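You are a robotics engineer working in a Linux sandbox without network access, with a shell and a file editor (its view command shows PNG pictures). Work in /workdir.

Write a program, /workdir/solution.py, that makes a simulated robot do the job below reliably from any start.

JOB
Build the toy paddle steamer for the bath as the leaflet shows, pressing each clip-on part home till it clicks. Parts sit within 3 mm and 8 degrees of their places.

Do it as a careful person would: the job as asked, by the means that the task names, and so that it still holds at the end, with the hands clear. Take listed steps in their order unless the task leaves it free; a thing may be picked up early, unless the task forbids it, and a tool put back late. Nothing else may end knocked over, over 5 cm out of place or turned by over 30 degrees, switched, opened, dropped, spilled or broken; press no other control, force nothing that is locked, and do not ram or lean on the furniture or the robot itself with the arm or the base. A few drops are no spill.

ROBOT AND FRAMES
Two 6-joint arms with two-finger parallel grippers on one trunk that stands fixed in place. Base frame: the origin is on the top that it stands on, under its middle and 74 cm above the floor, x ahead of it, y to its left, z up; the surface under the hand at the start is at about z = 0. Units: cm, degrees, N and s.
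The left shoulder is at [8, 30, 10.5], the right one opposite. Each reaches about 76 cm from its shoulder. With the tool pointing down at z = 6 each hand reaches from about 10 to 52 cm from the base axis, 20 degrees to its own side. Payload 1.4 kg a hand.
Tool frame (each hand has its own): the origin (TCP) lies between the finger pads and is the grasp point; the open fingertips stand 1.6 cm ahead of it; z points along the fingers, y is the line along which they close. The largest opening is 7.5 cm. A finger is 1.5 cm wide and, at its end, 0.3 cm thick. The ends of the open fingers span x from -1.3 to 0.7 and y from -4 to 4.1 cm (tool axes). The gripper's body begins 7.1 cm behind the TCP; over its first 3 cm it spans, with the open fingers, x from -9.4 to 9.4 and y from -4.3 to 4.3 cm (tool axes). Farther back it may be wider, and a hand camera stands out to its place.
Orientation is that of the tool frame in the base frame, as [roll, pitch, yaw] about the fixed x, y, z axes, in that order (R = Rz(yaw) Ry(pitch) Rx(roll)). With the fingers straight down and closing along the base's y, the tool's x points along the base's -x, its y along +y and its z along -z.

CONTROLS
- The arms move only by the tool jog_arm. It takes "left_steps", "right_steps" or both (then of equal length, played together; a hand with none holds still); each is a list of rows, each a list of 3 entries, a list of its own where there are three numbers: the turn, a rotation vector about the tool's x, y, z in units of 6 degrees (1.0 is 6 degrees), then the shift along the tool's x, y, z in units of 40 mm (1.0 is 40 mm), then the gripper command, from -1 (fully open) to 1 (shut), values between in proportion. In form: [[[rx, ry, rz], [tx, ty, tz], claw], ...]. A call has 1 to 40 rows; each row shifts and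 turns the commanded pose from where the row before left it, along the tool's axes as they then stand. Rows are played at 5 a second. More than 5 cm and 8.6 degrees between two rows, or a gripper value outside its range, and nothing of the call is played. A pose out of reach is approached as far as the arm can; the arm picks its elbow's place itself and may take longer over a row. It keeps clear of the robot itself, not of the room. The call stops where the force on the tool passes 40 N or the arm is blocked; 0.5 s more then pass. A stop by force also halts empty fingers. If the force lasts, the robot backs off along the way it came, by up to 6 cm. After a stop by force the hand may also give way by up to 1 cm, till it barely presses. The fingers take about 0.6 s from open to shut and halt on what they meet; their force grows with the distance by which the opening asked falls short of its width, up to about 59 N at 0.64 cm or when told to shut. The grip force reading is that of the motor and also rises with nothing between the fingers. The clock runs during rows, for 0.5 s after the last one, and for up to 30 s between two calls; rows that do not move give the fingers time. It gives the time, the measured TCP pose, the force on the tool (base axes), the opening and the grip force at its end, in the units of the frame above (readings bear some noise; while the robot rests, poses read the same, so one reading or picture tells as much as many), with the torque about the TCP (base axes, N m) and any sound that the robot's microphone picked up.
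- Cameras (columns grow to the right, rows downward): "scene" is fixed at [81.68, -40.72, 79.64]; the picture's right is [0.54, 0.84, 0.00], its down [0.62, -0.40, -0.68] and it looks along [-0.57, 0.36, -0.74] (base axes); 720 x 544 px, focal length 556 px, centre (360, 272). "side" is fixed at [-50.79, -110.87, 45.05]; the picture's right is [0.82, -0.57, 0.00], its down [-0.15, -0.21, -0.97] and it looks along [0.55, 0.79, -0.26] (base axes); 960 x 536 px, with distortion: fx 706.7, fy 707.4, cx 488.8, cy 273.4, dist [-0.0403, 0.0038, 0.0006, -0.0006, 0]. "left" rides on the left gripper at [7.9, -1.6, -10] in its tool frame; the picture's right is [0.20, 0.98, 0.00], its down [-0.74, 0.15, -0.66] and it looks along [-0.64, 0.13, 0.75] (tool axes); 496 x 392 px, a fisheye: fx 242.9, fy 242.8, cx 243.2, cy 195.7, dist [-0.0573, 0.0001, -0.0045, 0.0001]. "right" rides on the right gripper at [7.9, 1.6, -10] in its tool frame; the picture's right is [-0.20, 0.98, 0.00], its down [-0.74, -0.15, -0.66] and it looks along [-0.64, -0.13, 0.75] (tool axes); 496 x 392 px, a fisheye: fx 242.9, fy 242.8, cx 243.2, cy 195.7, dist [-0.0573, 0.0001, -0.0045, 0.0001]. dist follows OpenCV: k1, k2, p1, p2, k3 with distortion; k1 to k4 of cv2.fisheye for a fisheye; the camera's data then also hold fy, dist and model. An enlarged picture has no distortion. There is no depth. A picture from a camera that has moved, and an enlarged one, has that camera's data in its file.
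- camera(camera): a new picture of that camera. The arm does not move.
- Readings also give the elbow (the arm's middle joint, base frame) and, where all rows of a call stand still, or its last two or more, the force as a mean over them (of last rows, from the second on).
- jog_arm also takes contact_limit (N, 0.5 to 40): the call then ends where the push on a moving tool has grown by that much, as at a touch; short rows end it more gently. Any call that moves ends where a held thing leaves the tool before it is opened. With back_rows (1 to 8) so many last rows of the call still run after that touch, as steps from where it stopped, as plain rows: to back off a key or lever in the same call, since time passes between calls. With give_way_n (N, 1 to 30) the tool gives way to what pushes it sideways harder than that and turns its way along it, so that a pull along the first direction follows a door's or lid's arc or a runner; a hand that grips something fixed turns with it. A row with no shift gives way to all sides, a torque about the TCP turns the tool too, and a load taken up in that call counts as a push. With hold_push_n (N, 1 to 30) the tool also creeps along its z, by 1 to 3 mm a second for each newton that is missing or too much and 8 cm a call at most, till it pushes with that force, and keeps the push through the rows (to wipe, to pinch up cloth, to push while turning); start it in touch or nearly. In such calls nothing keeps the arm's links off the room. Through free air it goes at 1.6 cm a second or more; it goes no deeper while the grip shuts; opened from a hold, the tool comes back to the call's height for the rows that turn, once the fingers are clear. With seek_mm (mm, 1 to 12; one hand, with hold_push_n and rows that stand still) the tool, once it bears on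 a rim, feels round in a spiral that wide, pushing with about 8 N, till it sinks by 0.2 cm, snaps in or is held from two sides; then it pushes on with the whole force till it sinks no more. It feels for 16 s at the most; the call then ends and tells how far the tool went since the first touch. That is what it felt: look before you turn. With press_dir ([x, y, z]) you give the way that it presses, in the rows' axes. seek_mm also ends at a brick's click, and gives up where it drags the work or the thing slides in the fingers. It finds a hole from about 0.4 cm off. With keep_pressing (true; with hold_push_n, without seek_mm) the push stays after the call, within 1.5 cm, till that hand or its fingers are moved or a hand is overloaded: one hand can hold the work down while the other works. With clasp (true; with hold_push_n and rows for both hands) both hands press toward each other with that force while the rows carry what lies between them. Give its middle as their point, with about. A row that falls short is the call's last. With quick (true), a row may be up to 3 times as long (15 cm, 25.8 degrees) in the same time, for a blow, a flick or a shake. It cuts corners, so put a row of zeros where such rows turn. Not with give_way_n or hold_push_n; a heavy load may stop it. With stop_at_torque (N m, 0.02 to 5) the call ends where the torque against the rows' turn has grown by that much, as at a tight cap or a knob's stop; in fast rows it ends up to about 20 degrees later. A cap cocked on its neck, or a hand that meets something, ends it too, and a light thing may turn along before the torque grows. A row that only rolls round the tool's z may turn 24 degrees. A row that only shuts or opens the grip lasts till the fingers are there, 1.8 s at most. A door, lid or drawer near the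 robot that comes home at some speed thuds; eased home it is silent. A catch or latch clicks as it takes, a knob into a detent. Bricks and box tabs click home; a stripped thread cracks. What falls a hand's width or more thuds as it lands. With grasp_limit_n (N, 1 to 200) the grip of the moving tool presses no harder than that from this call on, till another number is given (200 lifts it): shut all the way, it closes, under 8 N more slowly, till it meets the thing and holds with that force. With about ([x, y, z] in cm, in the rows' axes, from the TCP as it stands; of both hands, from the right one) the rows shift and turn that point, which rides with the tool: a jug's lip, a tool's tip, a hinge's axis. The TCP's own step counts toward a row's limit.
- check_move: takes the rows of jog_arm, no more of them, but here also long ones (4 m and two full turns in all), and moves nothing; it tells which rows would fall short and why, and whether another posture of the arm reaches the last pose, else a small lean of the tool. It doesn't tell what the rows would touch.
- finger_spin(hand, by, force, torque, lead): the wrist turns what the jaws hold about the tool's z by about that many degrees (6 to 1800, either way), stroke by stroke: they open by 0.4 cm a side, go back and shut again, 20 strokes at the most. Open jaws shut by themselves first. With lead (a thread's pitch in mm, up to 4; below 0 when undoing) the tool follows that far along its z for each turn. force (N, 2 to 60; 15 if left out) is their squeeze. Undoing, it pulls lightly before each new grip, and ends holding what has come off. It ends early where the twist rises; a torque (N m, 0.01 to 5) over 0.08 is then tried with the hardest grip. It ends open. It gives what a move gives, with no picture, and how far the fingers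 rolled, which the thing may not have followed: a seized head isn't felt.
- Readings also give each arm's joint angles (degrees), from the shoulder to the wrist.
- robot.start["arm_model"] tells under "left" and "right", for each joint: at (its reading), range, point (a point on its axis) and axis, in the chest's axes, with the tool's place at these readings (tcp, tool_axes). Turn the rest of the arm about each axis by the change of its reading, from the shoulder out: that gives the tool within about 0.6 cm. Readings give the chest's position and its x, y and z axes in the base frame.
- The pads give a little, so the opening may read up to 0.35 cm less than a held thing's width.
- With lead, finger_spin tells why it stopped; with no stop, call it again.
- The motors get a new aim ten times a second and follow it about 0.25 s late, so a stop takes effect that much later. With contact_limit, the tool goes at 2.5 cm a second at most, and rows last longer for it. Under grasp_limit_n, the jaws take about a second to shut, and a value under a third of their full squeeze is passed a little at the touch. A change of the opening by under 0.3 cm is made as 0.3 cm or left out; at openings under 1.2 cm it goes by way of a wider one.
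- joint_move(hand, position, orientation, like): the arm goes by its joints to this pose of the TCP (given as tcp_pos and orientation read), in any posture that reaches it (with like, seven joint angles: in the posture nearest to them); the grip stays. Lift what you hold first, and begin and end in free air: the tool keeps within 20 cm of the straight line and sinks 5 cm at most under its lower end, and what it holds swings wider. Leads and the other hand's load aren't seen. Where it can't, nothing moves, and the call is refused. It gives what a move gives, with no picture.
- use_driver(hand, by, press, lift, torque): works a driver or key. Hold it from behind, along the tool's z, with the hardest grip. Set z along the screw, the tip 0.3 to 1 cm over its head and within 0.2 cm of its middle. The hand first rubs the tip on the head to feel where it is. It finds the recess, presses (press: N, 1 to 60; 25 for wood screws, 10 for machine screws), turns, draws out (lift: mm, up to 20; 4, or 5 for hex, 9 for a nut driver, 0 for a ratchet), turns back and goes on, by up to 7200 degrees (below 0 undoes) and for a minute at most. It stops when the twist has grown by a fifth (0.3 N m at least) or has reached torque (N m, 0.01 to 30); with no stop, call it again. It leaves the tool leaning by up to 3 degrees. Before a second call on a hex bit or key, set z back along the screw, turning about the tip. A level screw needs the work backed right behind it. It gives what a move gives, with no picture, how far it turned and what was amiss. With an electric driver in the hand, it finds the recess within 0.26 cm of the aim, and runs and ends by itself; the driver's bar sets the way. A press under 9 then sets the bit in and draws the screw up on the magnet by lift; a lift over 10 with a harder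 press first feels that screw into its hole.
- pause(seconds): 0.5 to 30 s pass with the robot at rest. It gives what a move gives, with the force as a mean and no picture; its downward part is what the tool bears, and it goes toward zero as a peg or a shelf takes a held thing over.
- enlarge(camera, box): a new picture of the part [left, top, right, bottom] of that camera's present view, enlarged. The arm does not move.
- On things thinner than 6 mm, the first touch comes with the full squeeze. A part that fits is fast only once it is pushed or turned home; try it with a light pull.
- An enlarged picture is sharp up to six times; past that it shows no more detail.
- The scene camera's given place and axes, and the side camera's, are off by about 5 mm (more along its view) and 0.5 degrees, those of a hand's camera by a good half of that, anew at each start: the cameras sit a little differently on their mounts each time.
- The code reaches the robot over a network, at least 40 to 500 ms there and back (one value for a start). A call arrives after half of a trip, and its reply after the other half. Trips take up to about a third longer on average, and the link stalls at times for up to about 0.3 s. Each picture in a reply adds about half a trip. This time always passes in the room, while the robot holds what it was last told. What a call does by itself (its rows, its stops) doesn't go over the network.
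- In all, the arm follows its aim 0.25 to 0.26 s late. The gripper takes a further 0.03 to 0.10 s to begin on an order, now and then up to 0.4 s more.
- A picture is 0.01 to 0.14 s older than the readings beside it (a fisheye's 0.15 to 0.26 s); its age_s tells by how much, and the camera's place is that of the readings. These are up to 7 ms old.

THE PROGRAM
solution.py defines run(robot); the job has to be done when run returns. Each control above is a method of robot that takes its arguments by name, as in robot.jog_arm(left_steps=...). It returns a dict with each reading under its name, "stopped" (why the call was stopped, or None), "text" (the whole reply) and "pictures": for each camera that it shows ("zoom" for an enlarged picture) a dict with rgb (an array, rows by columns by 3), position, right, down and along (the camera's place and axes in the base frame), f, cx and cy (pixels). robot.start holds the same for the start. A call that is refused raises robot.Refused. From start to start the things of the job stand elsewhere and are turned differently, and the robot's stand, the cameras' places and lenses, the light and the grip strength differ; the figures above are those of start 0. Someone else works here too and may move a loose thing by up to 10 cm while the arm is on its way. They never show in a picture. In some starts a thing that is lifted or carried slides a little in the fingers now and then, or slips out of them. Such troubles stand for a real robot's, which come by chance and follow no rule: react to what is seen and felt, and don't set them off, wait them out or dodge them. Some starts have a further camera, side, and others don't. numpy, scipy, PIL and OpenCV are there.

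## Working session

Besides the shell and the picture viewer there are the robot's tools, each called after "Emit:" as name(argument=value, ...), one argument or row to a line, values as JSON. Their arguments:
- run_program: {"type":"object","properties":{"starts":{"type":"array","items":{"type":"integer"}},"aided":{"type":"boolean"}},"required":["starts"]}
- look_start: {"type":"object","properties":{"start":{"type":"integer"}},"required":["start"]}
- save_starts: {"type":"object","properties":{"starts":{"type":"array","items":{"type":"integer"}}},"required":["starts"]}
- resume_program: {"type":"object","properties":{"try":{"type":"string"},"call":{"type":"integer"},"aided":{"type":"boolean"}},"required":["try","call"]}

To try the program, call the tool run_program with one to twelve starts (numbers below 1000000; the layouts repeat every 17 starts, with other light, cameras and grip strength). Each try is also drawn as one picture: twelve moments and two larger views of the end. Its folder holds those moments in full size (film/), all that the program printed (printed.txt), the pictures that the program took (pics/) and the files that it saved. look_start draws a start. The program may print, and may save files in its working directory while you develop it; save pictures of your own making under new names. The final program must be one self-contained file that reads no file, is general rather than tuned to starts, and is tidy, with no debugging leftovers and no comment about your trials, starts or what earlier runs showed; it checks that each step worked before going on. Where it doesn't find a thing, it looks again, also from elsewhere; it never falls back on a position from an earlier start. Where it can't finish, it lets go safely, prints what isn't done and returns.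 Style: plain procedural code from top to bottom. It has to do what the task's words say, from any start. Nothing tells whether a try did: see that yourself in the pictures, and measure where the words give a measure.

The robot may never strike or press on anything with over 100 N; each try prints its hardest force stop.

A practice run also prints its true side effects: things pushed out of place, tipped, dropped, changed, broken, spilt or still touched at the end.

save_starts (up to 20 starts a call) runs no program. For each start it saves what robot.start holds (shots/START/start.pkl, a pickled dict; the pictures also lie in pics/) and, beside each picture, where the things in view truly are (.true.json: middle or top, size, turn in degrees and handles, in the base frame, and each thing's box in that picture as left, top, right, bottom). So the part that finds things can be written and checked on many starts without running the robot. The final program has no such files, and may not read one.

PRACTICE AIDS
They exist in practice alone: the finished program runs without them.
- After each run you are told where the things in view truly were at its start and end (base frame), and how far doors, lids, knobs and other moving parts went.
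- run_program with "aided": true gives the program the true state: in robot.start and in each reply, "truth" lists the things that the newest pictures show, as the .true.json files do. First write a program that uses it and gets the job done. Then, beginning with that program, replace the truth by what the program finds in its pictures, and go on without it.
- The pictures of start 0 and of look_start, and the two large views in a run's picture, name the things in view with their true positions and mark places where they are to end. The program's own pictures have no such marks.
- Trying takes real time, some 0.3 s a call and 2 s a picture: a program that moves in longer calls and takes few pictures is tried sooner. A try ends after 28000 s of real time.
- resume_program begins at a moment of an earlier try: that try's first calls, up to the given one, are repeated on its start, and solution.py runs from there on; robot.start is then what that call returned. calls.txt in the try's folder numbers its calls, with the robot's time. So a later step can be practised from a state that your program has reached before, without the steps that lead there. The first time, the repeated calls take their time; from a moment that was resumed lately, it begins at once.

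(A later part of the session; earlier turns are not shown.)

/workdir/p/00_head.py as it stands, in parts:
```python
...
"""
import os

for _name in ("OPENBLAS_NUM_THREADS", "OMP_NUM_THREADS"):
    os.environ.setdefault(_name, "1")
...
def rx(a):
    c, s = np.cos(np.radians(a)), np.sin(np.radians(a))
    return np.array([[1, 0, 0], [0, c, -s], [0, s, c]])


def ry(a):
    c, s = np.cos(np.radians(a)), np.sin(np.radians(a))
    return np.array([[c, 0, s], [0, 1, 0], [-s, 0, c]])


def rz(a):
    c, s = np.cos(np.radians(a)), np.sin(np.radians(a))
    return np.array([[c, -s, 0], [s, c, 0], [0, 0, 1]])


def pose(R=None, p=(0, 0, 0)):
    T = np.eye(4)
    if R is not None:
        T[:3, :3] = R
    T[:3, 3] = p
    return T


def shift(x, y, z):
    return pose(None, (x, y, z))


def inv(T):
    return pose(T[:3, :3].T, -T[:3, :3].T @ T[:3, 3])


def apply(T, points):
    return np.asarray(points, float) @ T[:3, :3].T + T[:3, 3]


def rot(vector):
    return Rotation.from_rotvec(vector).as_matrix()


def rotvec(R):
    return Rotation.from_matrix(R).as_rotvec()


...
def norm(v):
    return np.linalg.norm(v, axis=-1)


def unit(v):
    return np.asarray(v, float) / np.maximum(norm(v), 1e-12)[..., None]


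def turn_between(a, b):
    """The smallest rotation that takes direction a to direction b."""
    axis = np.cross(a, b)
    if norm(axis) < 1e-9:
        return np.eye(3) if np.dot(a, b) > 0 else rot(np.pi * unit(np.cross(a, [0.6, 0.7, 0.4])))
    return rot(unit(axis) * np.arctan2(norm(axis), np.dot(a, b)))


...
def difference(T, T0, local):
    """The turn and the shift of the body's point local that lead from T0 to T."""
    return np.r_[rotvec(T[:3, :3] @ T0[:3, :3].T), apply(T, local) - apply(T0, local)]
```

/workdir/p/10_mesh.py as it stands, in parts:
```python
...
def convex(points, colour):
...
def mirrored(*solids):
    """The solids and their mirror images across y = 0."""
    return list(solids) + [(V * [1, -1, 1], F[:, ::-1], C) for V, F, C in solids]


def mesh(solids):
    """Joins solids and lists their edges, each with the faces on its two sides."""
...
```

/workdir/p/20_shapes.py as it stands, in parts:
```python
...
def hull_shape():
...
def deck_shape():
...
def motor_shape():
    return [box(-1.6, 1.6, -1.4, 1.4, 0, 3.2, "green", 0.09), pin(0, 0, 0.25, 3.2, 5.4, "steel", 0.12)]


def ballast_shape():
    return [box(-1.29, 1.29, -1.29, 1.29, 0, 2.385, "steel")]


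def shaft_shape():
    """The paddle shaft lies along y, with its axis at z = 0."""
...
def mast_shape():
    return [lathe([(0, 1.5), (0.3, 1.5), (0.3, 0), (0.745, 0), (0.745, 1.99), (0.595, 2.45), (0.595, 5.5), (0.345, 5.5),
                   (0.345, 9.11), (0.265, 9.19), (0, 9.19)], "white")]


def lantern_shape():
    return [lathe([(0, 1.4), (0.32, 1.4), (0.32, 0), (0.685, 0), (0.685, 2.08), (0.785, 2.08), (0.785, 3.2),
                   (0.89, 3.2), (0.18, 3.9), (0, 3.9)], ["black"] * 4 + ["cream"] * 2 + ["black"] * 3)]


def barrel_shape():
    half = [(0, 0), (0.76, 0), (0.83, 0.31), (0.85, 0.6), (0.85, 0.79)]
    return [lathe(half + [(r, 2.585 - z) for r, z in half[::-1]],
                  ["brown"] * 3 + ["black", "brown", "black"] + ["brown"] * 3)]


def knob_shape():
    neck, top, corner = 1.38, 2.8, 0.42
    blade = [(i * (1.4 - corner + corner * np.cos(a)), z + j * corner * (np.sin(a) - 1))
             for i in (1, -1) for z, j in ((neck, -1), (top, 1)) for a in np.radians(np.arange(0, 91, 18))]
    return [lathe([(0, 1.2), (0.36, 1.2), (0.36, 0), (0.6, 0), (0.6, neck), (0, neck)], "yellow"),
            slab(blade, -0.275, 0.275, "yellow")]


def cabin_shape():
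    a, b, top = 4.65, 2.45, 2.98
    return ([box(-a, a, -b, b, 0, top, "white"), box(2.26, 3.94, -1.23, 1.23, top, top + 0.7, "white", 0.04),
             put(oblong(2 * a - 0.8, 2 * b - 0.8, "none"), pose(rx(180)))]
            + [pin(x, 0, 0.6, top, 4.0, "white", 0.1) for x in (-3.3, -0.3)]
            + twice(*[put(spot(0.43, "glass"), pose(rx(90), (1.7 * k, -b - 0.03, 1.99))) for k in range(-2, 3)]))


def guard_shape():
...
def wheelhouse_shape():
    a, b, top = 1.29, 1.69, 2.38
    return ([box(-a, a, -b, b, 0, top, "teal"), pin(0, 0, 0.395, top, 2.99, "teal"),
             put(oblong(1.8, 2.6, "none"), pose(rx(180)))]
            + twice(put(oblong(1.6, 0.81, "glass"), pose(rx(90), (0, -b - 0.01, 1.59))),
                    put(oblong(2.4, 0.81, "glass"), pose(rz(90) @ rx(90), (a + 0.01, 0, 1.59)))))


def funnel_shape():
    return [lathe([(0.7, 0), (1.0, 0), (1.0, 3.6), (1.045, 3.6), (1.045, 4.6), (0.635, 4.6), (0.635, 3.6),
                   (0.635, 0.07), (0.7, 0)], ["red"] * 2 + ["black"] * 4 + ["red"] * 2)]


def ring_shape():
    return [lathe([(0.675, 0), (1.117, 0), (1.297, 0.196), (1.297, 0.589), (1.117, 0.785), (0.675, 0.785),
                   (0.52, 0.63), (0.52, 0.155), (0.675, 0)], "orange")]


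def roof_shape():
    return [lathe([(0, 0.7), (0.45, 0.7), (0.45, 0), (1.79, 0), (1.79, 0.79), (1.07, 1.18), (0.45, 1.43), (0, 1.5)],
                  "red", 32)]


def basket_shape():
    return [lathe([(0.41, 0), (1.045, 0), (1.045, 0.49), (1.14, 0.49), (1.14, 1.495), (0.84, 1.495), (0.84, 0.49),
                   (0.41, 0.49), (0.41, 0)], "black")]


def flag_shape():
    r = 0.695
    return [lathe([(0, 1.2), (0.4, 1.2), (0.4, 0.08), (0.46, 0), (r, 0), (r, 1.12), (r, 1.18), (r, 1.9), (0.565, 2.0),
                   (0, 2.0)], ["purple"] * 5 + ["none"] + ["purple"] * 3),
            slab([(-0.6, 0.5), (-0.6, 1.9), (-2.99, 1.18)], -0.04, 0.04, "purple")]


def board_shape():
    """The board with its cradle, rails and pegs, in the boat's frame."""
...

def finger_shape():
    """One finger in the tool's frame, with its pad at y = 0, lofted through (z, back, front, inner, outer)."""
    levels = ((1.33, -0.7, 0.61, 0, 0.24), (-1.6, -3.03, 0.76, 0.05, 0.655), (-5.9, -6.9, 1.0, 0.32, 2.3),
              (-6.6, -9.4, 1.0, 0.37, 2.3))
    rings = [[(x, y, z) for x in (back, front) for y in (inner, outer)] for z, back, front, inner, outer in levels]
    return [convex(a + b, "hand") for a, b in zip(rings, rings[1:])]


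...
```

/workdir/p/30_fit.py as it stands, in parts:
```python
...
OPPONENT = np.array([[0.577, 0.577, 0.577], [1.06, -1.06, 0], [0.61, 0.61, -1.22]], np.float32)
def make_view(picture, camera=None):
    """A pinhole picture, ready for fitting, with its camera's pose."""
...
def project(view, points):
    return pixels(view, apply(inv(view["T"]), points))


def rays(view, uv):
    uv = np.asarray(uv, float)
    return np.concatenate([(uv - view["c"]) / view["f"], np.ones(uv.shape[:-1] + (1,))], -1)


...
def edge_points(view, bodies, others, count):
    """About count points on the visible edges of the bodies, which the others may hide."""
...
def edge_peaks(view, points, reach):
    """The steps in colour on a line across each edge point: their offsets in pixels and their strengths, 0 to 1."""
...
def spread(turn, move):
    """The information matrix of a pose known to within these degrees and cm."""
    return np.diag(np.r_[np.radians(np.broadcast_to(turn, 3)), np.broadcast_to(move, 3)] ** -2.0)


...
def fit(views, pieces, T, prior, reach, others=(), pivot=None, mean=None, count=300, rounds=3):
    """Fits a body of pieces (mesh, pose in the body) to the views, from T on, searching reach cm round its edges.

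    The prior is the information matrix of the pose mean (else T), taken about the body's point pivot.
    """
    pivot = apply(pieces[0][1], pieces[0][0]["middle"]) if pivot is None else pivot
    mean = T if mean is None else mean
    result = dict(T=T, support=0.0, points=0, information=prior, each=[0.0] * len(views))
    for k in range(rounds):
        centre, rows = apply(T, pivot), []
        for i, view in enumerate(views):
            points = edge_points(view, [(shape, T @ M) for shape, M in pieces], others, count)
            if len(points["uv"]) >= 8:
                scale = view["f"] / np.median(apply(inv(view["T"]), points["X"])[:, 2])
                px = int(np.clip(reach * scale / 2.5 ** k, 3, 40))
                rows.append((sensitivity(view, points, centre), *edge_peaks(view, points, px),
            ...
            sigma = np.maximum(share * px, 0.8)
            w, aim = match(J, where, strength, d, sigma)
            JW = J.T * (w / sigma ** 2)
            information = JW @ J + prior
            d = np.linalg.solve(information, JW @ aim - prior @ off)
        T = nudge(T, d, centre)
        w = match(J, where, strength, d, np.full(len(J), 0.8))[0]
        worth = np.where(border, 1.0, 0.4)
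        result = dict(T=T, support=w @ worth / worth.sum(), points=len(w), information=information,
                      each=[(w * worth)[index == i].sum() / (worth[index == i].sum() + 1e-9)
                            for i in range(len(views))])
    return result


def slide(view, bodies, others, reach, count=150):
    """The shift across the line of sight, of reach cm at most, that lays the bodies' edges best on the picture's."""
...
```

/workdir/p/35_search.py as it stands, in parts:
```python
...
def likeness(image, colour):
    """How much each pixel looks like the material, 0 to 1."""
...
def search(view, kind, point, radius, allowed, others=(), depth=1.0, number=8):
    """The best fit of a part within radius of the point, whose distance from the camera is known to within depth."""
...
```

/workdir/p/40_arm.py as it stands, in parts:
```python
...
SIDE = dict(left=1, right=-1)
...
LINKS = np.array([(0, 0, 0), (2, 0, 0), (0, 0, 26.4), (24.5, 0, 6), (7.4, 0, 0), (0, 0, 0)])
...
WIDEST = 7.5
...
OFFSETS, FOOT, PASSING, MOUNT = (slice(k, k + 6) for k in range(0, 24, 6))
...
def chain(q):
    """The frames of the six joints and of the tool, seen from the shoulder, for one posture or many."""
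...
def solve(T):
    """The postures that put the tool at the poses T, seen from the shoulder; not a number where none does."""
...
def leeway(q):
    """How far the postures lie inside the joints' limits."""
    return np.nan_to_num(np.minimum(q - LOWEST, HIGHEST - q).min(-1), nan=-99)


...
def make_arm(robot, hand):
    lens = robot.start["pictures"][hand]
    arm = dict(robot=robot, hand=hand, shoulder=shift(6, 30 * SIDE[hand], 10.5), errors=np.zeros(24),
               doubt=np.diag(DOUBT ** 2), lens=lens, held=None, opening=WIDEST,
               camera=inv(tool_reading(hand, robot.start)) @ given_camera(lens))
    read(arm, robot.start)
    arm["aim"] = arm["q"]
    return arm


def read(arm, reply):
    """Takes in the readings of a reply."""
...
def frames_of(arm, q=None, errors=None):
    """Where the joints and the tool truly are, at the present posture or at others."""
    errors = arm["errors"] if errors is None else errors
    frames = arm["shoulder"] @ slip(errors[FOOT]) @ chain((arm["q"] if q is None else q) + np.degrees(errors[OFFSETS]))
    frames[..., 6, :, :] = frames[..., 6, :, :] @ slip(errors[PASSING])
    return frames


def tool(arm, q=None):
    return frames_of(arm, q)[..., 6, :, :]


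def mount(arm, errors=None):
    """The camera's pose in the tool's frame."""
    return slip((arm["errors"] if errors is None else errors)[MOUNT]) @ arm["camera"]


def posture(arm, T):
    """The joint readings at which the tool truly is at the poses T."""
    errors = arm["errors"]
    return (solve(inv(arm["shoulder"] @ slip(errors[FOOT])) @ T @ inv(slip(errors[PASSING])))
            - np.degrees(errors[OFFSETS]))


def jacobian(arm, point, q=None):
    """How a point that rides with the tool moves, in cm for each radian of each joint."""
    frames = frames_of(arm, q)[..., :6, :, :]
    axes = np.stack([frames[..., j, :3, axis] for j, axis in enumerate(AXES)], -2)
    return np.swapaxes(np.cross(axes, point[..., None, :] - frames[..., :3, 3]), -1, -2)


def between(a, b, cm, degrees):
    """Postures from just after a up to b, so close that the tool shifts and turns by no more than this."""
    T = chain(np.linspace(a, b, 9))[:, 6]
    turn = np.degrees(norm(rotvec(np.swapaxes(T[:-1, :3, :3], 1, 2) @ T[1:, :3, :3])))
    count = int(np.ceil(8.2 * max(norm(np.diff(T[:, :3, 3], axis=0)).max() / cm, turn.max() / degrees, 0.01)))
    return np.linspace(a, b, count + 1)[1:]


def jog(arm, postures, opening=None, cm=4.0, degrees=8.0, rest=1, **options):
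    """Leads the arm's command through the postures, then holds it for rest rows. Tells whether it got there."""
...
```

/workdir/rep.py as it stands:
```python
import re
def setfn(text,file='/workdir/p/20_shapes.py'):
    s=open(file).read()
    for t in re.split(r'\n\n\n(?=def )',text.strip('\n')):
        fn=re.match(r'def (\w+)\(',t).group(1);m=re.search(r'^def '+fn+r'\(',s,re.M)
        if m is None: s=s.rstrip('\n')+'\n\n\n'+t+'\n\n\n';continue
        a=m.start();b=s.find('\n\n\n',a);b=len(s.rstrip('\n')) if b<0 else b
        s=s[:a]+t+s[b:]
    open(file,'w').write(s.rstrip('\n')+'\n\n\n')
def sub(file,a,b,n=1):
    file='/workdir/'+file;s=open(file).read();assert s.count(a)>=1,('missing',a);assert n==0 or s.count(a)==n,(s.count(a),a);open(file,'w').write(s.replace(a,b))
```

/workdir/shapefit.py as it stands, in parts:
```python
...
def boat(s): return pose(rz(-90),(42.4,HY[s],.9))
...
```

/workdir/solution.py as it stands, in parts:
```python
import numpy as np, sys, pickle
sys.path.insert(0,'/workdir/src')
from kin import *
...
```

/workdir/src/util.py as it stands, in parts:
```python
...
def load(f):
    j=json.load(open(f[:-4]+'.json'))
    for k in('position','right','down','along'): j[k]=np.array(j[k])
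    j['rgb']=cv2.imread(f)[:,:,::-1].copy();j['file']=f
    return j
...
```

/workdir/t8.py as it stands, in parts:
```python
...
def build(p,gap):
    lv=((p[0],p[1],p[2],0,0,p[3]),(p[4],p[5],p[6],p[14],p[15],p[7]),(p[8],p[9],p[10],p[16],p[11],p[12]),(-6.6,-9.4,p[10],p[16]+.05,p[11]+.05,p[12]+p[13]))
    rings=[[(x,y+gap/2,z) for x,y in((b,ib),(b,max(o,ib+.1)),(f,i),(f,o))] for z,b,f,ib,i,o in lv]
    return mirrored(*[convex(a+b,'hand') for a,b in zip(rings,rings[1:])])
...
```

View /workdir/v/a.jpg

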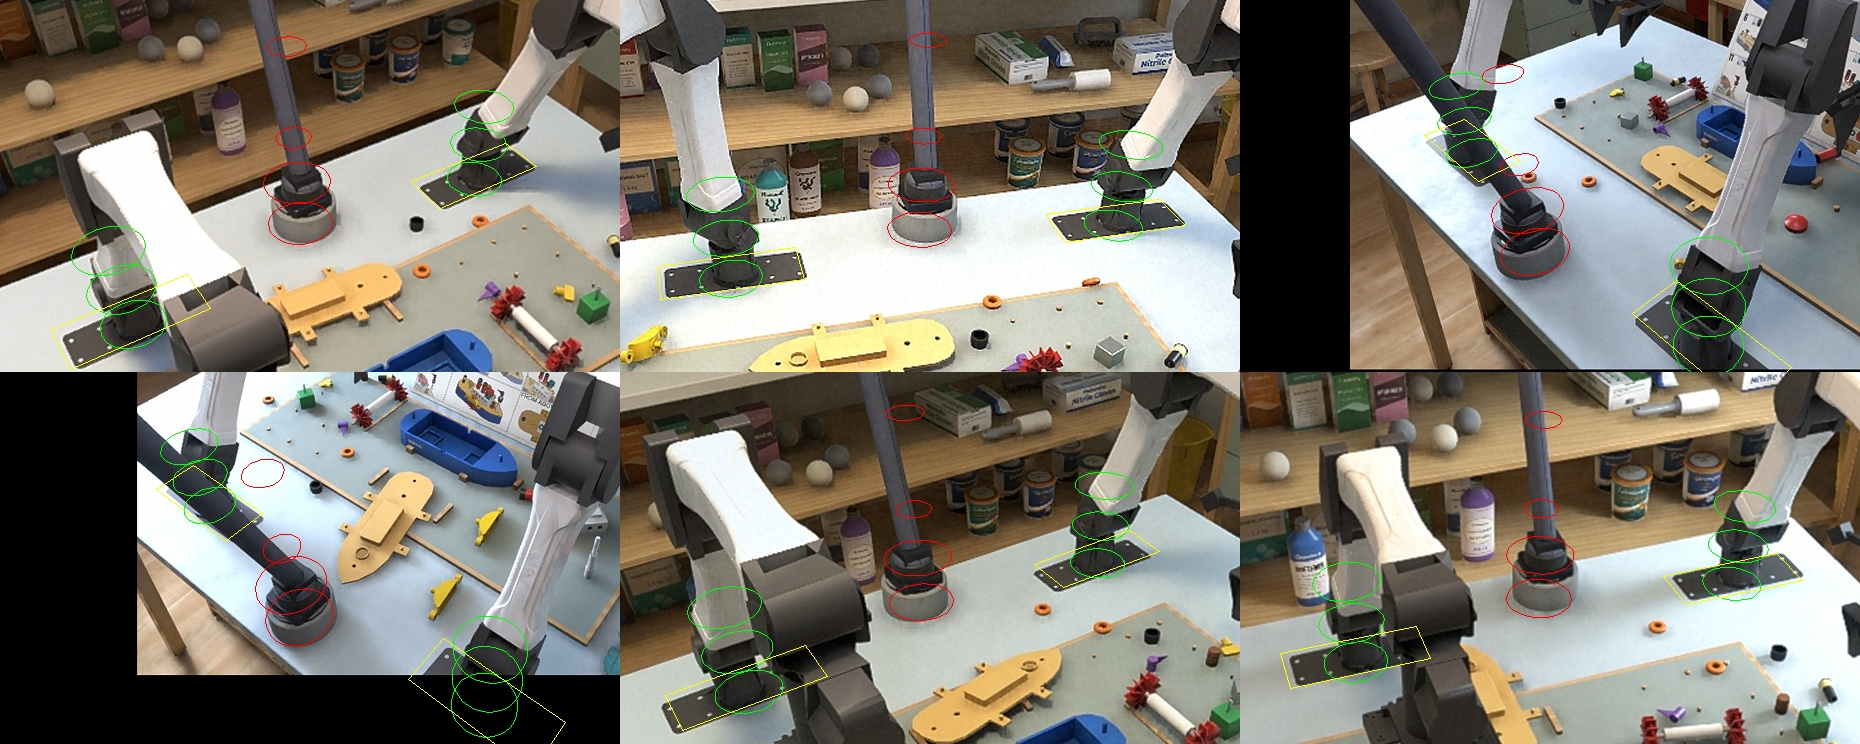

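```bash
cd /workdir; cat > p/25_parts.py <<'E'
SHAPES = {name: mesh(solids) for name, solids in dict(
    hull=hull_shape(), deck=deck_shape(), motor=motor_shape(), ballast=ballast_shape(), shaft=shaft_shape(),
    mast=mast_shape(), lantern=lantern_shape(), barrel=barrel_shape(), knob=knob_shape(), cabin=cabin_shape(),
    guard=guard_shape(), wheelhouse=wheelhouse_shape(), funnel=funnel_shape(), ring=ring_shape(), roof=roof_shape(),
    basket=basket_shape(), flag=flag_shape(), board=board_shape()).items()}
FINGERS = {side: mesh([solid]) for side, solid in ((1, None), )[:0]}
ROUND = ("mast", "lantern", "barrel", "funnel", "ring", "roof", "basket")
HERE = np.eye(4)
UP = np.array([0, 0, 1.0])
BOARD_TOP = 0.9

# The leaflet's steps in their order: the part, what takes it, its seat in the boat's frame,
# and how far above the seat it comes free.
LEAFLET = (
    ("motor", "hull", (-6.9, 0, 0.4), 0.72), ("ballast", "hull", (3.5, 0, 0.4), 0.72),
    ("shaft", "hull", (-0.5, 0, 3.05), 1.1),
    ("deck", "hull", (0, 0, 3.96), 1.84),
    ("mast", "deck", (9.5, 0, 4.36), 1.19), ("lantern", "deck", (-10.9, 0, 4.36), 1.19),
    ("barrel", "deck", (6.98, 0, 4.36), 0.5), ("knob", "deck", (-6.9, 0, 4.6), 1.2),
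    ("cabin", "deck", (0.4, 0, 4.36), 1.16),
    ("guard", "deck", (-0.5, 5.5, 4.36), 0.69), ("guard", "deck", (-0.5, -5.5, 4.36), 0.69),
    ("wheelhouse", "cabin", (3.5, 0, 7.34), 0.7),
    ("funnel", "cabin", (0.1, 0, 7.34), 1.02), ("funnel", "cabin", (-2.9, 0, 7.34), 1.02),
    ("ring", "guard", (-0.5, 5.5, 6.44), 0.9), ("ring", "guard", (-0.5, -5.5, 6.44), 0.9),
    ("roof", "wheelhouse", (3.5, 0, 9.72), 0.61),
    ("basket", "mast", (9.5, 0, 9.86), 3.69), ("flag", "mast", (9.5, 0, 12.35), 1.2))


E
python - <<'E'
from rep import *
sub('p/25_parts.py','FINGERS = {side: mesh([solid]) for side, solid in ((1, None), )[:0]}\n','FINGERS = {1: mesh(finger_shape()), -1: mesh(mirrored(*finger_shape())[3:])}\n')
s=open('p/20_shapes.py').read();a=s.index('def finger_shape')
s=s[:a]+'''# A finger in the tool's frame, with its pad at y = 0: z, then its back and front in x and its inside and outside in y.
FINGER = np.array([(1.33, -0.7, 0.61, 0, 0.24), (-1.6, -3.03, 0.76, 0.05, 0.655), (-5.9, -6.9, 1.0, 0.32, 2.3),
                   (-6.6, -9.4, 1.0, 0.37, 2.3)])


def finger_shape():
    rings = [[(x, y, z) for x in (back, front) for y in (inner, outer)] for z, back, front, inner, outer in FINGER]
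    return [convex(a + b, "hand") for a, b in zip(rings, rings[1:])]


'''
open('p/20_shapes.py','w').write(s)
E
cat > p/45_room.py <<'E'
# ---------------------------------------------------------------- keeping clear of things

CELL = 0.2
RINGS = np.array([0, 1, 2, 3, 5, 7, 10, 14, 19, 25, 32])
CORNER, CELLS = np.array([-30.0, -85.0]), (525, 850)


@cache
def skin(kind):
    """Points close together all over a shape."""
    shape, chance = SHAPES[kind], np.random.default_rng(0)
    faces = np.repeat(shape["F"], np.ceil(shape["area"] / 0.007).astype(int), 0)
    points = (shape["V"][faces] * chance.dirichlet([1, 1, 1], len(faces))[:, :, None]).sum(1)
    return chance.permutation(np.vstack([points, shape["V"]]))


def cells(corner, shape, points):
    ij = np.clip(((points[..., :2] - corner) / CELL).astype(int), 0, np.array(shape[:2]) - 1)
    return ij[..., 0], ij[..., 1]


def pile(corner, heights, points):
    np.maximum.at(heights, cells(corner, heights.shape, points), points[:, 2].astype(np.float32))


def make_field(corner, heights):
    """For each cell of a height map, the greatest heights within rings of growing size."""
    layers = [heights]
    for k in range(1, RINGS[-1] + 1):
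        heights = cv2.dilate(heights, cv2.getStructuringElement(cv2.MORPH_CROSS if k % 2 else cv2.MORPH_RECT, (3, 3)))
        if k in RINGS:
            layers.append(heights)
    return dict(corner=corner, layers=np.stack(layers, -1))


def clearance(field, centres, radii):
    """The least gap between each set of balls and the things of the field."""
    above = centres[..., 2:].astype(np.float32) - field["layers"][cells(field["corner"], field["layers"].shape, centres)]
    across = (np.r_[0, RINGS[:-1] + 0.5] * CELL).astype(np.float32)
    distance = np.sqrt((np.maximum(above, 0) ** 2 + across ** 2).min(-1)) + np.minimum(above[..., 0], 0)
    return (np.minimum(distance, RINGS[-1] * CELL) - radii).min(-1)


def fixed_heights(boat):
    """The height map of the table with the board, the leaflet's stand and the robot's own feet."""
    xy = CORNER + CELL * (np.moveaxis(np.indices(CELLS), 0, -1) + 0.5)
    x, y = np.moveaxis((xy - boat[:2, 3]) @ boat[:2, :2], -1, 0)
    low, high = SHAPES["board"]["V"].min(0), SHAPES["board"]["V"].max(0)
    heights = np.where((x > low[0]) & (x < high[0]) & (y > low[1]) & (y < high[1]), BOARD_TOP, 0).astype(np.float32)
    pile(CORNER, heights, apply(boat, skin("board")))
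    leaflet = (np.abs(x) < 24) & (y > 9.5)
    heights[leaflet] = np.minimum(1.7 * (y[leaflet] - 9), 34)
    for side in SIDE.values():
        heights[(np.abs(xy - (6, 30 * side)) < (4.2, 10.2)).all(-1)] = 2
        heights[norm(xy - (6, 30 * side)) < 5] = 15
    heights[norm(xy) < 5.6] = 12
    heights[(np.abs(xy + (10, 0)) < (13, 3)).all(-1)] = 99
    return heights


def room(world, without=None):
    """The field of all that stands on the table, but for one part."""
    heights = world["ground"].copy()
    for part in world["parts"]:
        if part is not without and part["T"] is not None:
            pile(CORNER, heights, apply(part["T"], skin(part["kind"])))
    return make_field(CORNER, heights)


def own_field(kind, T):
    """The field of one part alone."""
    reach = SHAPES[kind]["radius"] + 7
    corner = apply(T, SHAPES[kind]["middle"])[:2] - reach
    heights = np.full((int(2 * reach / CELL),) * 2, -99, np.float32)
    pile(corner, heights, apply(T, skin(kind)))
    return make_field(corner, heights)


def hand_balls():
    """Balls that fill the hand, fingertips first: x, y, z, radius and the share of the opening that they move by."""
    balls = []
    for below in (0.12, 0.45, 0.85, 1.35, 2.0, 2.8, 3.7, 4.8, 6.0, 7.2):
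        z = FINGER[0, 0] - below
        back, front, inner, outer = (np.interp(-z, -FINGER[:, 0], column) for column in FINGER[:, 1:].T)
        r = (outer - inner) / 2
        for x in np.linspace(back + r, front - r, int(np.clip((front - back) / (4 * r) + 1.5, 4, 5))):
            balls += [(x, side * (inner + r), z, r, side / 2) for side in (1, -1)]
    balls += [(-8.9, side * 1.3, -6.6, 1.2, side / 2) for side in (1, -1)]
    balls += [(x, y, -7.7, 1.8, 0) for x in (-8.3, -5.5, -2.7, 0.1) for y in (-3, -1, 1, 3)]
    balls += [(-4.4, 0, z, 3.6, 0) for z in (-11, -14.5)]
    balls += [(x, y, z, r, 0) for x, z, r in ((8.8, -11.2, 2.1), (5.5, -12.5, 1.2), (2, -12.5, 1.2)) for y in (-1.5, 1.5)]
    return np.array(balls)


HAND = hand_balls()


def hand_clearance(field, T, opening, balls=HAND):
    """The clearance of the hand at each of the poses T."""
    local = balls[:, :3] + np.multiply.outer(np.multiply.outer(opening, balls[:, 4]), [0, 1, 0])
    return clearance(field, local @ np.swapaxes(T[:, :3, :3], 1, 2) + T[:, None, :3, 3], balls[:, 3])


def arm_clearance(field, frames):
    """The clearance of the forearm and wrist from the field, and of the hand from its own upper arm."""
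    shoulder, elbow, wrist, hand = (frames[:, j, None, :3, 3] for j in (1, 2, 3, 4))
    balls = np.concatenate([elbow + np.linspace(0, 1, 5)[:, None] * (wrist - elbow), hand], 1)
    T = frames[:, 6]
    ends = np.array([(9, 0, -11), (0, 0, 0), (-8, 0, -7)]) @ np.swapaxes(T[:, :3, :3], 1, 2) + T[:, None, :3, 3]
    share = np.clip(((ends - shoulder) * (elbow - shoulder)).sum(-1, keepdims=True) / norm(LINKS[2]) ** 2, 0, 1)
    return np.minimum(clearance(field, balls, 4.8), norm(ends - shoulder - share * (elbow - shoulder)).min(1) - 7)


def clearance_at(arm, field, q, opening):
    """The clearance of the arm and of what it holds, at each of the postures q."""
    frames = frames_of(arm, q)
    T = frames[:, 6]
    gap = np.minimum(hand_clearance(field, T, opening), arm_clearance(field, frames))
    if arm["held"]:
        kind = arm["held"]["kind"]
        points = apply(arm["held"]["grip"], skin(kind)[:int(80 * SHAPES[kind]["radius"])])
        gap = np.minimum(gap, clearance(field, points @ np.swapaxes(T[:, :3, :3], 1, 2) + T[:, None, :3, 3], 0.1))
    return gap


def raised(arm, q, height):
    """A posture near q with the tool higher by about this much; the tool leans outward where it has to."""
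    for lean in (0, 1, 2, 3):
        T = shift(0, 0, height) @ tool(arm, q)
        T[:3, :3] = rot(-np.radians(lean * height) * frames_of(arm, q)[1, :3, 1]) @ T[:3, :3]
        if leeway(posture(arm, T)) > 0:
            return posture(arm, T)
    return q - [0, 1.3 * height, 0, 0, 0, 0]


def travel(world, arm, goal, opening=None):
    """Takes the arm to a posture by the lowest of some ways that keeps clear of everything."""
    field, start = room(world, arm["held"]), arm["aim"]
    width = arm["gap"] if arm["held"] else max(arm["gap"], opening or 0)
    ends = chain(np.array([start, goal]))[:, 6, :3, 3]
    room_at_ends = clearance_at(arm, field, np.array([start, goal]), width)
    margin = 1.2 if arm["located"] else 4.0
    ways = [[goal]] + [[raised(arm, start, a), raised(arm, goal, b), goal] for a, b in
                       ((2, 2), (5, 2), (2, 5), (5, 5), (10, 5), (5, 10), (10, 10), (16, 16))]
    ways += [[raised(arm, start, h), np.r_[start[0], -15, 15, 45, 0, start[5]], np.r_[goal[0], -15, 15, 45, 0, goal[5]],
              raised(arm, goal, h), goal] for h in (5, 12)]
    tried = []
    for way in ways:
        q = np.vstack([between(a, b, 0.8, 3) for a, b in zip([start] + way, way)])
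        away = norm(chain(q)[:, 6, None, :3, 3] - ends)
        needed = np.minimum(margin, (room_at_ends - 0.3 + 0.25 * away).min(1))
        tried.append(((clearance_at(arm, field, q, width) - needed).min(), way))
        if tried[-1][0] >= 0:
            break
    note("travel", arm["hand"], goal, len(tried), "short %.2f" % max(t[0] for t in tried))  #DEV
    return jog(arm, max(tried, key=lambda t: t[0])[1], opening)


E
python - <<'E'
from rep import *
sub('p/00_head.py','import os\n','import os\nfrom functools import cache\n')
sub('p/40_arm.py','lens=lens, held=None,','lens=lens, held=None, located=False,')
E
cat > p/50_look.py <<'E'
# ---------------------------------------------------------------- looking, and learning where the hands truly are

def jaws(arm):
    return [(finger, tool(arm) @ shift(0, side * arm["gap"] / 2, 0)) for side, finger in FINGERS.items()]


def bodies(world, without=None):
    """The shapes and poses of the parts whose places are known."""
    return [(SHAPES[part["kind"]], part["T"]) for part in world["parts"] if part["T"] is not None and part is not without]


def camera(arm):
    return tool(arm) @ mount(arm)


def hand_view(arm, point, radius):
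    """An enlarged picture of the hand's camera that shows radius cm round the point."""
    lens, X = arm["lens"], apply(inv(camera(arm)), point)
    size, off = np.array(lens["rgb"].shape[1::-1]), np.arctan2(norm(X[:2]), X[2])
    half = np.clip(lens["f"] * np.arctan(radius / norm(X)), 41, size.min() / 2 - 10)
    middle = [lens["cx"], lens["cy"]] + lens["f"] * off * (1 + lens["dist"][0] * off ** 2) * unit(X[:2])
    middle = np.clip(middle, half + 1, size - half - 1)
    reply = arm["robot"].enlarge(camera=arm["hand"], box=[int(v) for v in np.r_[middle - half, middle + half]])
    read(arm, reply)
    return make_view(reply["pictures"]["zoom"], camera(arm))


def find_mount(arm):
    """Finds the camera's place on the hand from the outlines of the open fingers. Tells whether they showed well."""
    view, T = hand_view(arm, apply(tool(arm), [-1, 0, -1]), 8), tool(arm)
    pieces = [(finger, inv(T) @ M) for finger, M in jaws(arm)]
    best = max((fit([view], pieces, T @ shift(*start), spread(0.001, 0.4), reach, pivot=np.zeros(3), mean=T, rounds=4)
                for start in ((0, 0, 0), (0.25, 0, -0.3), (-0.25, 0, 0.3)) for reach in (0.4, 0.15)),
               key=lambda result: result["support"])
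    note("mount", arm["hand"], best["support"], (inv(T) @ best["T"])[:3, 3])  #DEV
    show("mount", view, [(f, best["T"] @ M) for f, M in pieces])  #DEV
    if best["support"] > 0.45:
        arm["errors"][MOUNT][3:] -= (inv(T) @ best["T"])[:3, 3]
    return best["support"] > 0.45


def camera_shift(arm, errors, reference, local):
    """How the camera that these errors give lies off a reference pose, and how that changes with each error."""
    def off(e):
        return difference(frames_of(arm, errors=e)[6] @ mount(arm, e), reference, local)

    here = off(errors)
    return here, np.array([off(errors + 1e-5 * step) - here for step in np.eye(24)]).T / 1e-5


def locate(world, arm, view, landmarks, point):
    """Corrects the arm's errors and the view's pose by fitting landmarks near the point. Gives the fit's support."""
    before, local = arm["errors"], apply(inv(view["T"]), point)
    floor = np.linalg.inv(spread(0.04, 0.015))
    H = camera_shift(arm, before, view["T"], local)[1]
    expected = H @ arm["doubt"] @ H.T + floor
    reach = 3 * np.sqrt(np.trace(expected[3:, 3:]) / 2)
    others = jaws(arm) + [body for body in bodies(world) if not any(body[1] is T for _, T in landmarks)]
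    starts = [HERE]
    if reach > 0.5:
        starts += [shift(*slide(view, landmarks[:1], others, min(reach, 4.5)))]
    results = []
    for T in starts:
        for wide in (1.2, 0.6)[:2 * (reach > 0.5)] + ((min(reach + 0.1, 0.3),)):
            T = fit([view], landmarks[:1] if wide > 0.5 else landmarks, T, np.linalg.inv(expected), wide, others, point,
                    HERE, 400)["T"]
        results.append(fit([view], landmarks, T, np.linalg.inv(expected), 0.1, others, point, HERE, 700, 1))
    result = max(results, key=lambda r: r["support"])
    d = difference(result["T"], HERE, point)
    note("locate", arm["hand"], "reach %.2f support %.2f n %d" % (reach, result["support"], result["points"]),  #DEV
         np.degrees(d[:3]), d[3:], "chi %.1f" % (d @ np.linalg.solve(expected, d)))  #DEV
    show("locate", view, [(s, result["T"] @ T) for s, T in landmarks], others)  #DEV
    if result["support"] < 0.55 or result["points"] < 60 or d @ np.linalg.solve(expected, d) > 80:
        return 0.0
    view["T"] = inv(result["T"]) @ view["T"]
    for _ in range(3):
        off, H = camera_shift(arm, arm["errors"], view["T"], local)
        expected = H @ arm["doubt"] @ H.T + floor
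        gain = arm["doubt"] @ H.T @ np.linalg.inv(expected)
        arm["errors"] = before + gain @ (H @ (arm["errors"] - before) - off)
    learnt = expected - np.linalg.inv(np.linalg.inv(expected) + result["data"])
    arm["doubt"] = arm["doubt"] - gain @ learnt @ gain.T
    return result["support"]


def scene_view(world, point, radius):
    """An enlarged picture of the scene camera that shows radius cm round the point."""
    wide = world["scene"]
    scale = wide["f"] / apply(inv(wide["T"]), point)[2]
    half = wide["size"] / 2 * np.clip(2 * radius * scale / wide["size"].min(), 1 / 6, 0.98)
    middle = np.clip(project(wide, point), half + 1, wide["size"] - half - 1)
    reply = world["robot"].enlarge(camera="scene", box=[int(v) for v in np.r_[middle - half, middle + half]])
    return make_view(reply["pictures"]["zoom"], wide["T"])


def at_height(view, uv, z):
    """The points at this height that the pixels show."""
    ray = rays(view, uv) @ view["T"][:3, :3].T
    return view["T"][:3, 3] + ray * (z - view["T"][2, 3]) / np.minimum(ray[..., 2:], -1e-3)


def find_boat(world):
    """Finds the hull with the scene camera, and sets that camera's pose right by the hull and the board."""
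    wide = world["scene"] = make_view(world["robot"].camera(camera="scene")["pictures"]["scene"])
    X = at_height(wide, np.moveaxis(np.indices(wide["size"][::-1])[::-1], 0, -1), 3)
    blue = likeness(wide["image"], "blue") * (np.abs(X[..., :2] - (40, 0)) < (25, 45)).all(-1)
    row, column = np.unravel_index(cv2.GaussianBlur(blue, (0, 0), 20).argmax(), blue.shape)
    view = scene_view(world, X[row, column], 22)
    result = search(view, "hull", X[row, column], 9, lambda R: R[:, 2, 2] > 0.95, depth=3)
    note("hull", result["score"], result["support"])  #DEV
    if result["support"] < 0.45:
        return False
    landmarks = [(SHAPES["hull"], HERE), (SHAPES["board"], HERE)]
    T = result["T"]
    T = pose(turn_between(T[:3, 2], UP) @ T[:3, :3], at_height(view, project(view, T[:3, 3]), BOARD_TOP))
    for reach in (0.8, 0.3):
        T = fit([view, wide], landmarks, T, spread((0.5, 0.5, 2), 0.7), reach, count=700)["T"]
    world["boat"] = pose(turn_between(T[:3, 2], UP) @ T[:3, :3], at_height(view, project(view, T[:3, 3]), BOARD_TOP))
    show("boat", view, [(s, T) for s, _ in landmarks])  #DEV
    note("boat", world["boat"][:3, 3], np.degrees(rotvec(T[:3, :3])), T[:3, 3])  #DEV
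    wide["T"] = world["boat"] @ inv(T) @ wide["T"]
    return True


def gaze(arm, point, distance, steepness, aside=0, roll=0):
    """The posture at which the camera looks at the point from this far, down by steepness degrees, outward."""
    outward = np.degrees(np.arctan2(*(point - arm["shoulder"][:3, 3])[1::-1]))
    axes = rz(outward + aside) @ ry(steepness) @ rx(roll) @ np.array([[0, 0, 1], [-1, 0, 0], [0, -1, 0]])
    return posture(arm, pose(axes, point - distance * axes[:, 2]) @ inv(mount(arm)))


E
python - <<'E'
from rep import *
sub('p/30_fit.py','information=prior, each=[0.0] * len(views))','data=0 * prior, each=[0.0] * len(views))')
sub('p/30_fit.py','points=len(w), information=information,','points=len(w), data=JW @ J,')
E
cat > p/85_dev.py <<'E'
import time, pickle, json, sys
np.set_printoptions(precision=2, suppress=True, linewidth=200)
DEV = dict(n=0, world=None, t0=time.time(), show=True)


def note(*a):
    w = DEV["world"]
    t = max(arm["reply"]["time_s"] for arm in w["arms"].values()) if w else 0
    with open("log.txt", "a") as f:
        print("%6.1f c%4.0f" % (t, time.process_time()), *["%.2f" % x if isinstance(x, float) else x for x in a], file=f)


def show(tag, view, bodies, others=()):
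    if not DEV["show"]:
        return
    im = np.clip(view["image"] @ np.linalg.inv(OPPONENT).T, 0, 255).astype(np.uint8)
    if len(bodies):
        p = edge_points(view, bodies, others, 400)
        if len(p["uv"]):
            w, s = edge_peaks(view, p, 3)
            for uv, ok in zip(p["uv"] + .5, (s * np.exp(-.5 * (w / .8) ** 2)).sum(1) > .1):
                cv2.rectangle(im, (int(uv[0]), int(uv[1])), (int(uv[0]) + 1, int(uv[1]) + 1), (0, 255, 0) if ok else (255, 0, 255), -1)
    DEV["n"] += 1
    os.makedirs("d", exist_ok=True)
    cv2.imwrite("d/%03d_%s.jpg" % (DEV["n"], tag), im[:, :, ::-1], [cv2.IMWRITE_JPEG_QUALITY, 85])
    note("   pic", DEV["n"], tag)


E
cat > build.py <<'E'
import sys,glob,re
# build.py dev [main file] | final
dev=sys.argv[1]=='dev';out=''
files=[f for f in sorted(glob.glob('/workdir/p/[0-8]*.py')) if dev or 'dev' not in f]+[sys.argv[2] if len(sys.argv)>2 else '/workdir/p/90_run.py']
for f in files:
    s=open(f).read().rstrip('\n')+'\n\n\n'
    if not dev: s=''.join(l for l in s.splitlines(True) if '#DEV' not in l)
    out+=s
out=out.rstrip('\n')+'\n';compile(out,'solution.py','exec');open('/workdir/solution.py','w').write(out);print(len(out.splitlines()),'lines')
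E
mkdir -p x; cat > x/e1.py <<'E'
PARK = np.array([85, -25, 30, 65, 0, 0])


def run(robot):
    world = DEV["world"] = dict(robot=robot, arms={h: make_arm(robot, h) for h in SIDE}, parts=[])
    for h, arm in world["arms"].items():
        jog(arm, [np.r_[0, 0, 5, 70, 0, 0], PARK * [SIDE[h], 1, 1, 1, 1, 1]])
    find_boat(world)
    B = world["boat"]
    world["parts"].append(dict(kind="hull", T=B))
    world["ground"] = fixed_heights(B)
    board = (SHAPES["board"], B)
    LOG = []
    for h, arm in world["arms"].items():
        P = apply(B, [0, 0, 2])
        for k, (d, st, a, r) in enumerate(((34, 42, 0, 0), (28, 48, 20, 0), (28, 38, -15, 25), (26, 30, 10, -30), (25, 50, -20, -10))):
            q = gaze(arm, P, d, st, a * SIDE[h], r)
            note("gaze", q, leeway(q))
            if leeway(q) < 0: continue
            travel(world, arm, q)
            if k == 0: find_mount(arm)
            if locate(world, arm, hand_view(arm, P, 17), [bodies(world)[0], board], P): arm["located"] = True
        note("errors", np.degrees(arm["errors"][:9]), arm["errors"][9:12], np.degrees(arm["errors"][18:21]), arm["errors"][21:])
        # free spot on the board
        things = np.array([t["centre"][:2] for t in robot.start["truth"]])
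        spots = apply(B, [(x * -SIDE[h], y, 0) for x in range(16, 34) for y in range(-19, 0)])
        f = room(world)
        ok = clearance(f, spots[:, None] + [0, 0, 0.2], 0) > 0.15
        ok &= f["layers"][cells(CORNER, CELLS, spots)][:, 7] < 1
        spots = spots[ok];P = spots[np.argmax(norm(spots[:, None, :2] - things).min(1))]
        az = np.degrees(np.arctan2(*(P - arm["shoulder"][:3, 3])[1::-1]))
        for tilt in (8, 35):
            R = rz(az) @ ry(90 - tilt) @ ry(90)
            travel(world, arm, posture(arm, pose(R, P + [0, 0, 8])), 0)
            locate(world, arm, hand_view(arm, P, 20), [board, bodies(world)[0]], P)
            def rec(tag):
                T = tool(arm);tips = apply(T, [(0.61, 0, 1.33), (-0.7, 0, 1.33)])
                LOG.append((h, tilt, tag, arm["aim"], arm["q"], T, tool(arm, arm["aim"]), arm["reply"]["%s_mean force" % h] if "%s_mean force" % h in arm["reply"] else arm["force"], arm["reply"][h + "_wrist_torque"]))
                note(tag, "tip %.2f" % (tips[:, 2].min() - 0.9), "lag", arm["aim"] - arm["q"], (tool(arm, arm["aim"]) - T)[:3, 3], np.array(LOG[-1][-2]), arm["reply"]["stopped"])
            jog(arm, [posture(arm, pose(R, P + [0, 0, 4]))])
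            for mode in (0, 1):
                for d in ((.3, 0, 0), (0, .15, 0), (-.1, -.1, -.2)):
                    goal = tool(arm)[:3, 3] + d;es = []
                    for k in range(4):
                        e = goal - tool(arm)[:3, 3]
                        if mode: q = arm["aim"] + np.r_[np.degrees(np.linalg.solve(jacobian(arm, goal)[:, :3], e)), 0, 0, 0]
                        else: q = posture(arm, shift(*e) @ tool(arm, arm["aim"]))
                        jog(arm, [q], rest=0);es.append(goal - tool(arm)[:3, 3])
                    note("settle", mode, d, np.array(es).ravel() * 10)
            for z in list(np.arange(2.6, 0.5, -0.2)) + [0.2, -0.2, -0.6, -1.0, -1.5]:
                jog(arm, [posture(arm, pose(R, P + [0, 0, z]))], rest=2);rec("z%.1f" % z)
                if norm(arm["force"]) > 28: break
            jog(arm, [posture(arm, pose(R, P + [0, 0, 6]))])
        travel(world, arm, PARK * [SIDE[h], 1, 1, 1, 1, 1], WIDEST)
    pickle.dump(LOG, open("log.pkl", "wb"))
E
python build.py dev x/e1.py; cat > dev.py <<'E'
# dev loader: from dev import *
import sys,glob,pickle,json,time,re,os
sys.path.insert(0,'/workdir/src')
for _f in sorted(glob.glob('/workdir/p/[0-9]*.py')): exec(compile(open(_f).read(),_f,'exec'))
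from util import load,mosaic,crop,sheet,ortho,proj,back
def note(*a):
    if DEV.get('verbose'): print(*a)
DEV['show']=False
def draw(view,bodies,others=(),rgb=None,k=1,count=1500):
    im=np.clip(view['image']@np.linalg.inv(OPPONENT).T,0,255).astype(np.uint8) if rgb is None else rgb.copy()
    im=cv2.resize(im,None,fx=k,fy=k,interpolation=cv2.INTER_CUBIC)
    p=edge_points(view,bodies,others,count)
    if len(p['uv']):
        w,s=edge_peaks(view,p,3);g=(s*np.exp(-.5*(w/.8)**2)).sum(1)>.1
        for uv,ok in zip((p['uv']+.5)*k,g): cv2.rectangle(im,(int(uv[0]),int(uv[1])),(int(uv[0])+(k>1),int(uv[1])+(k>1)),(0,255,0) if ok else (255,0,255),-1)
    return im
def label(im,t):
    im=np.ascontiguousarray(im);cv2.putText(im,t,(3,14),0,.45,(0,0,0),3);cv2.putText(im,t,(3,14),0,.45,(255,255,0),1);return im
def logs(ss=(0,1,4,7,10,12)): return {s:pickle.load(open(f'/workdir/runs/007_start{s}/log.pkl','rb')) for s in ss}
E
cat > t12.py <<'E'
from dev import *
st=pickle.load(open('shots/4/start.pkl','rb'))
class R: start=st
arm=make_arm(R,'left');B=pose(rz(-90),(42.45,-7.5,.9))
w=dict(parts=[dict(kind='hull',T=B)]);t=time.time();w['ground']=fixed_heights(B);print(time.time()-t);t=time.time();f=room(w);print(time.time()-t);t=time.time();f=room(w);print(time.time()-t,len(HAND))
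for h in SIDE:
  arm=make_arm(R,h)
  for d,s,a,r in ((34, 42, 0, 0), (28, 48, 20, 0), (28, 38, -15, 25), (26, 30, 10, -30), (25, 50, -20, -10)):
    q=gaze(arm,apply(B,[0,0,2]),d,s,a*SIDE[h],r);print(q,leeway(q),tool(arm,q)[:3,3],clearance_at(arm,f,q[None],7.5))
print(tool(arm,np.array([-85,-25,30,65,0,0]))[:3,3],tool(arm,np.array([0,0,5,70,0,0]))[:3,3])
q=np.tile(q,(2000,1));t=time.time();clearance_at(arm,f,q,7.5);print(time.time()-t)
E
python t12.py
```

```text
1302 lines
0.4295055866241455
0.03943490982055664
0.016429424285888672 106
[ -43.11    2.87   78.61  -80.54   -2.69 -168.24] -51.236733806370125 [31.81  3.55 17.44] [1.6]
[ -62.9    16.18   60.71  -68.21   36.78 -173.5 ] -56.5008757370712 [33.73 -3.21 14.5 ] [1.6]
[ -20.29   32.38   54.1   -87.    -56.63 -149.26] -32.26051862163803 [36.65  2.55 12.62] [0.26]
[ -66.31   49.66   53.45 -113.33   49.36  173.66] -56.660224020131295 [33.6  -0.71  9.84] [-2.82]
[ -32.13   21.5    57.09  -68.16  -26.65 -170.05] -53.051953978982084 [39.57 -0.69 12.52] [1.6]
[ 27.47 -42.4   96.63 -53.28   4.22 168.23] -51.23099527494148 [ 29.31 -15.49  17.54] [-6.18]
[ 57.49   0.74  80.41 -71.25 -45.37 175.39] -58.38576236497423 [32.88 -9.38 14.61] [0.3]
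[  23.18   38.83   90.15 -129.26    7.39 -172.21] -55.21048622672308 [ 34.58 -16.08  12.72] [-2.7]
[  21.54   61.08   81.5  -149.61   19.32  144.79] -62.61327500809168 [ 31.88 -11.29   9.91] [-3.02]
[  3.67  10.84  69.93 -64.94  53.6  148.95] -31.952225629849266 [ 37.69 -13.2   12.62] [1.6]
[  7.73 -49.78  14.18] [ 34.9  -30.    16.39]
0.03072834014892578
```

```bash
cd /workdir; python - <<'E'
from rep import *
setfn('''
def gaze(arm, point, distance, lean, sway=0, roll=0):
    """The posture at which the camera looks at the point from this far, with the tool leaning outward and aside."""
    outward = np.degrees(np.arctan2(*(point - arm["shoulder"][:3, 3])[1::-1]))
    R = rz(outward) @ ry(90 - lean) @ rz(sway) @ rx(roll) @ TOOL[:3, :3]
    return posture(arm, pose(R, point - R @ apply(mount(arm), [0, 0, distance])))
''','/workdir/p/50_look.py')
sub('x/e1.py','(d, st, a, r) in enumerate(((34, 42, 0, 0), (28, 48, 20, 0), (28, 38, -15, 25), (26, 30, 10, -30), (25, 50, -20, -10)))','(d, st, a, r) in enumerate(((34, 0, 0, 0), (27, 25, 0, 0), (28, 15, 20, 60), (28, 15, -20, -60), (25, 0, -20, 10)))')
sub('x/e1.py','gaze(arm, P, d, st, a * SIDE[h], r)','gaze(arm, P, d, st, a, r)')
sub('t12.py','((34, 42, 0, 0), (28, 48, 20, 0), (28, 38, -15, 25), (26, 30, 10, -30), (25, 50, -20, -10))','((34, 0, 0, 0), (27, 25, 0, 0), (28, 15, 20, 60), (28, 15, -20, -60), (25, 0, -20, 10))')
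sub('t12.py','a*SIDE[h]','a')
E
python t12.py; python build.py dev x/e1.py
```

```text
0.4316866397857666
0.042981624603271484
0.018031835556030273 106
[-49.79    nan    nan    nan   0.    -3.98] -99.0 [nan nan nan] [nan]
[-49.02  14.01   9.45  41.58   1.36  -2.91] 45.41966005472421 [31.97  0.36  8.23] [1.6]
[-53.98  27.89 -17.5   67.65  21.91  51.49] 19.347684323173013 [37.89  2.11 13.67] [1.6]
[-40.89  37.09 -35.72  75.42 -21.2  -54.9 ] 11.579960789485341 [33.91 -6.56 15.36] [1.6]
[-36.78    nan    nan    nan -19.74  19.6 ] -99.0 [nan nan nan] [nan]
[ 36.55  15.14 -16.47  91.32  -0.     4.86] -4.322830172946567 [ 28.97 -12.51  18.52] [1.6]
[35.72 -6.7  31.59 40.17 -1.71  3.66] 46.82861970681819 [ 30.34 -12.76   8.21] [1.6]
[25.43 12.67 -0.56 65.2  21.5  53.5 ] 21.802911946790488 [33.75 -6.41 15.36] [1.6]
[ 41.99   6.78   9.85  62.27 -22.33 -49.24] 24.729255115212617 [ 35.8  -15.83  13.79] [1.6]
[ 47.13  32.62 -20.39  83.31 -19.25  26.38] 3.688018943861749 [32.63 -6.65 10.16] [1.6]
[  7.73 -49.78  14.18] [ 34.9  -30.    16.39]
0.029416322708129883
1302 lines/workdir/p/45_room.py:18: RuntimeWarning: invalid value encountered in cast
  ij = np.clip(((points[..., :2] - corner) / CELL).astype(int), 0, np.array(shape[:2]) - 1)
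```

```bash
cd /workdir; python - <<'E'
from rep import *
sub('x/e1.py','((34, 0, 0, 0), (27, 25, 0, 0), (28, 15, 20, 60), (28, 15, -20, -60), (25, 0, -20, 10))','((32, 20, 0, 0), (28, 18, 20, 60), (28, 20, -20, -60), (27, 28, 0, 0), (26, 20, -20, 20))')
E
python build.py dev x/e1.py
```

```text
1302 lines
```

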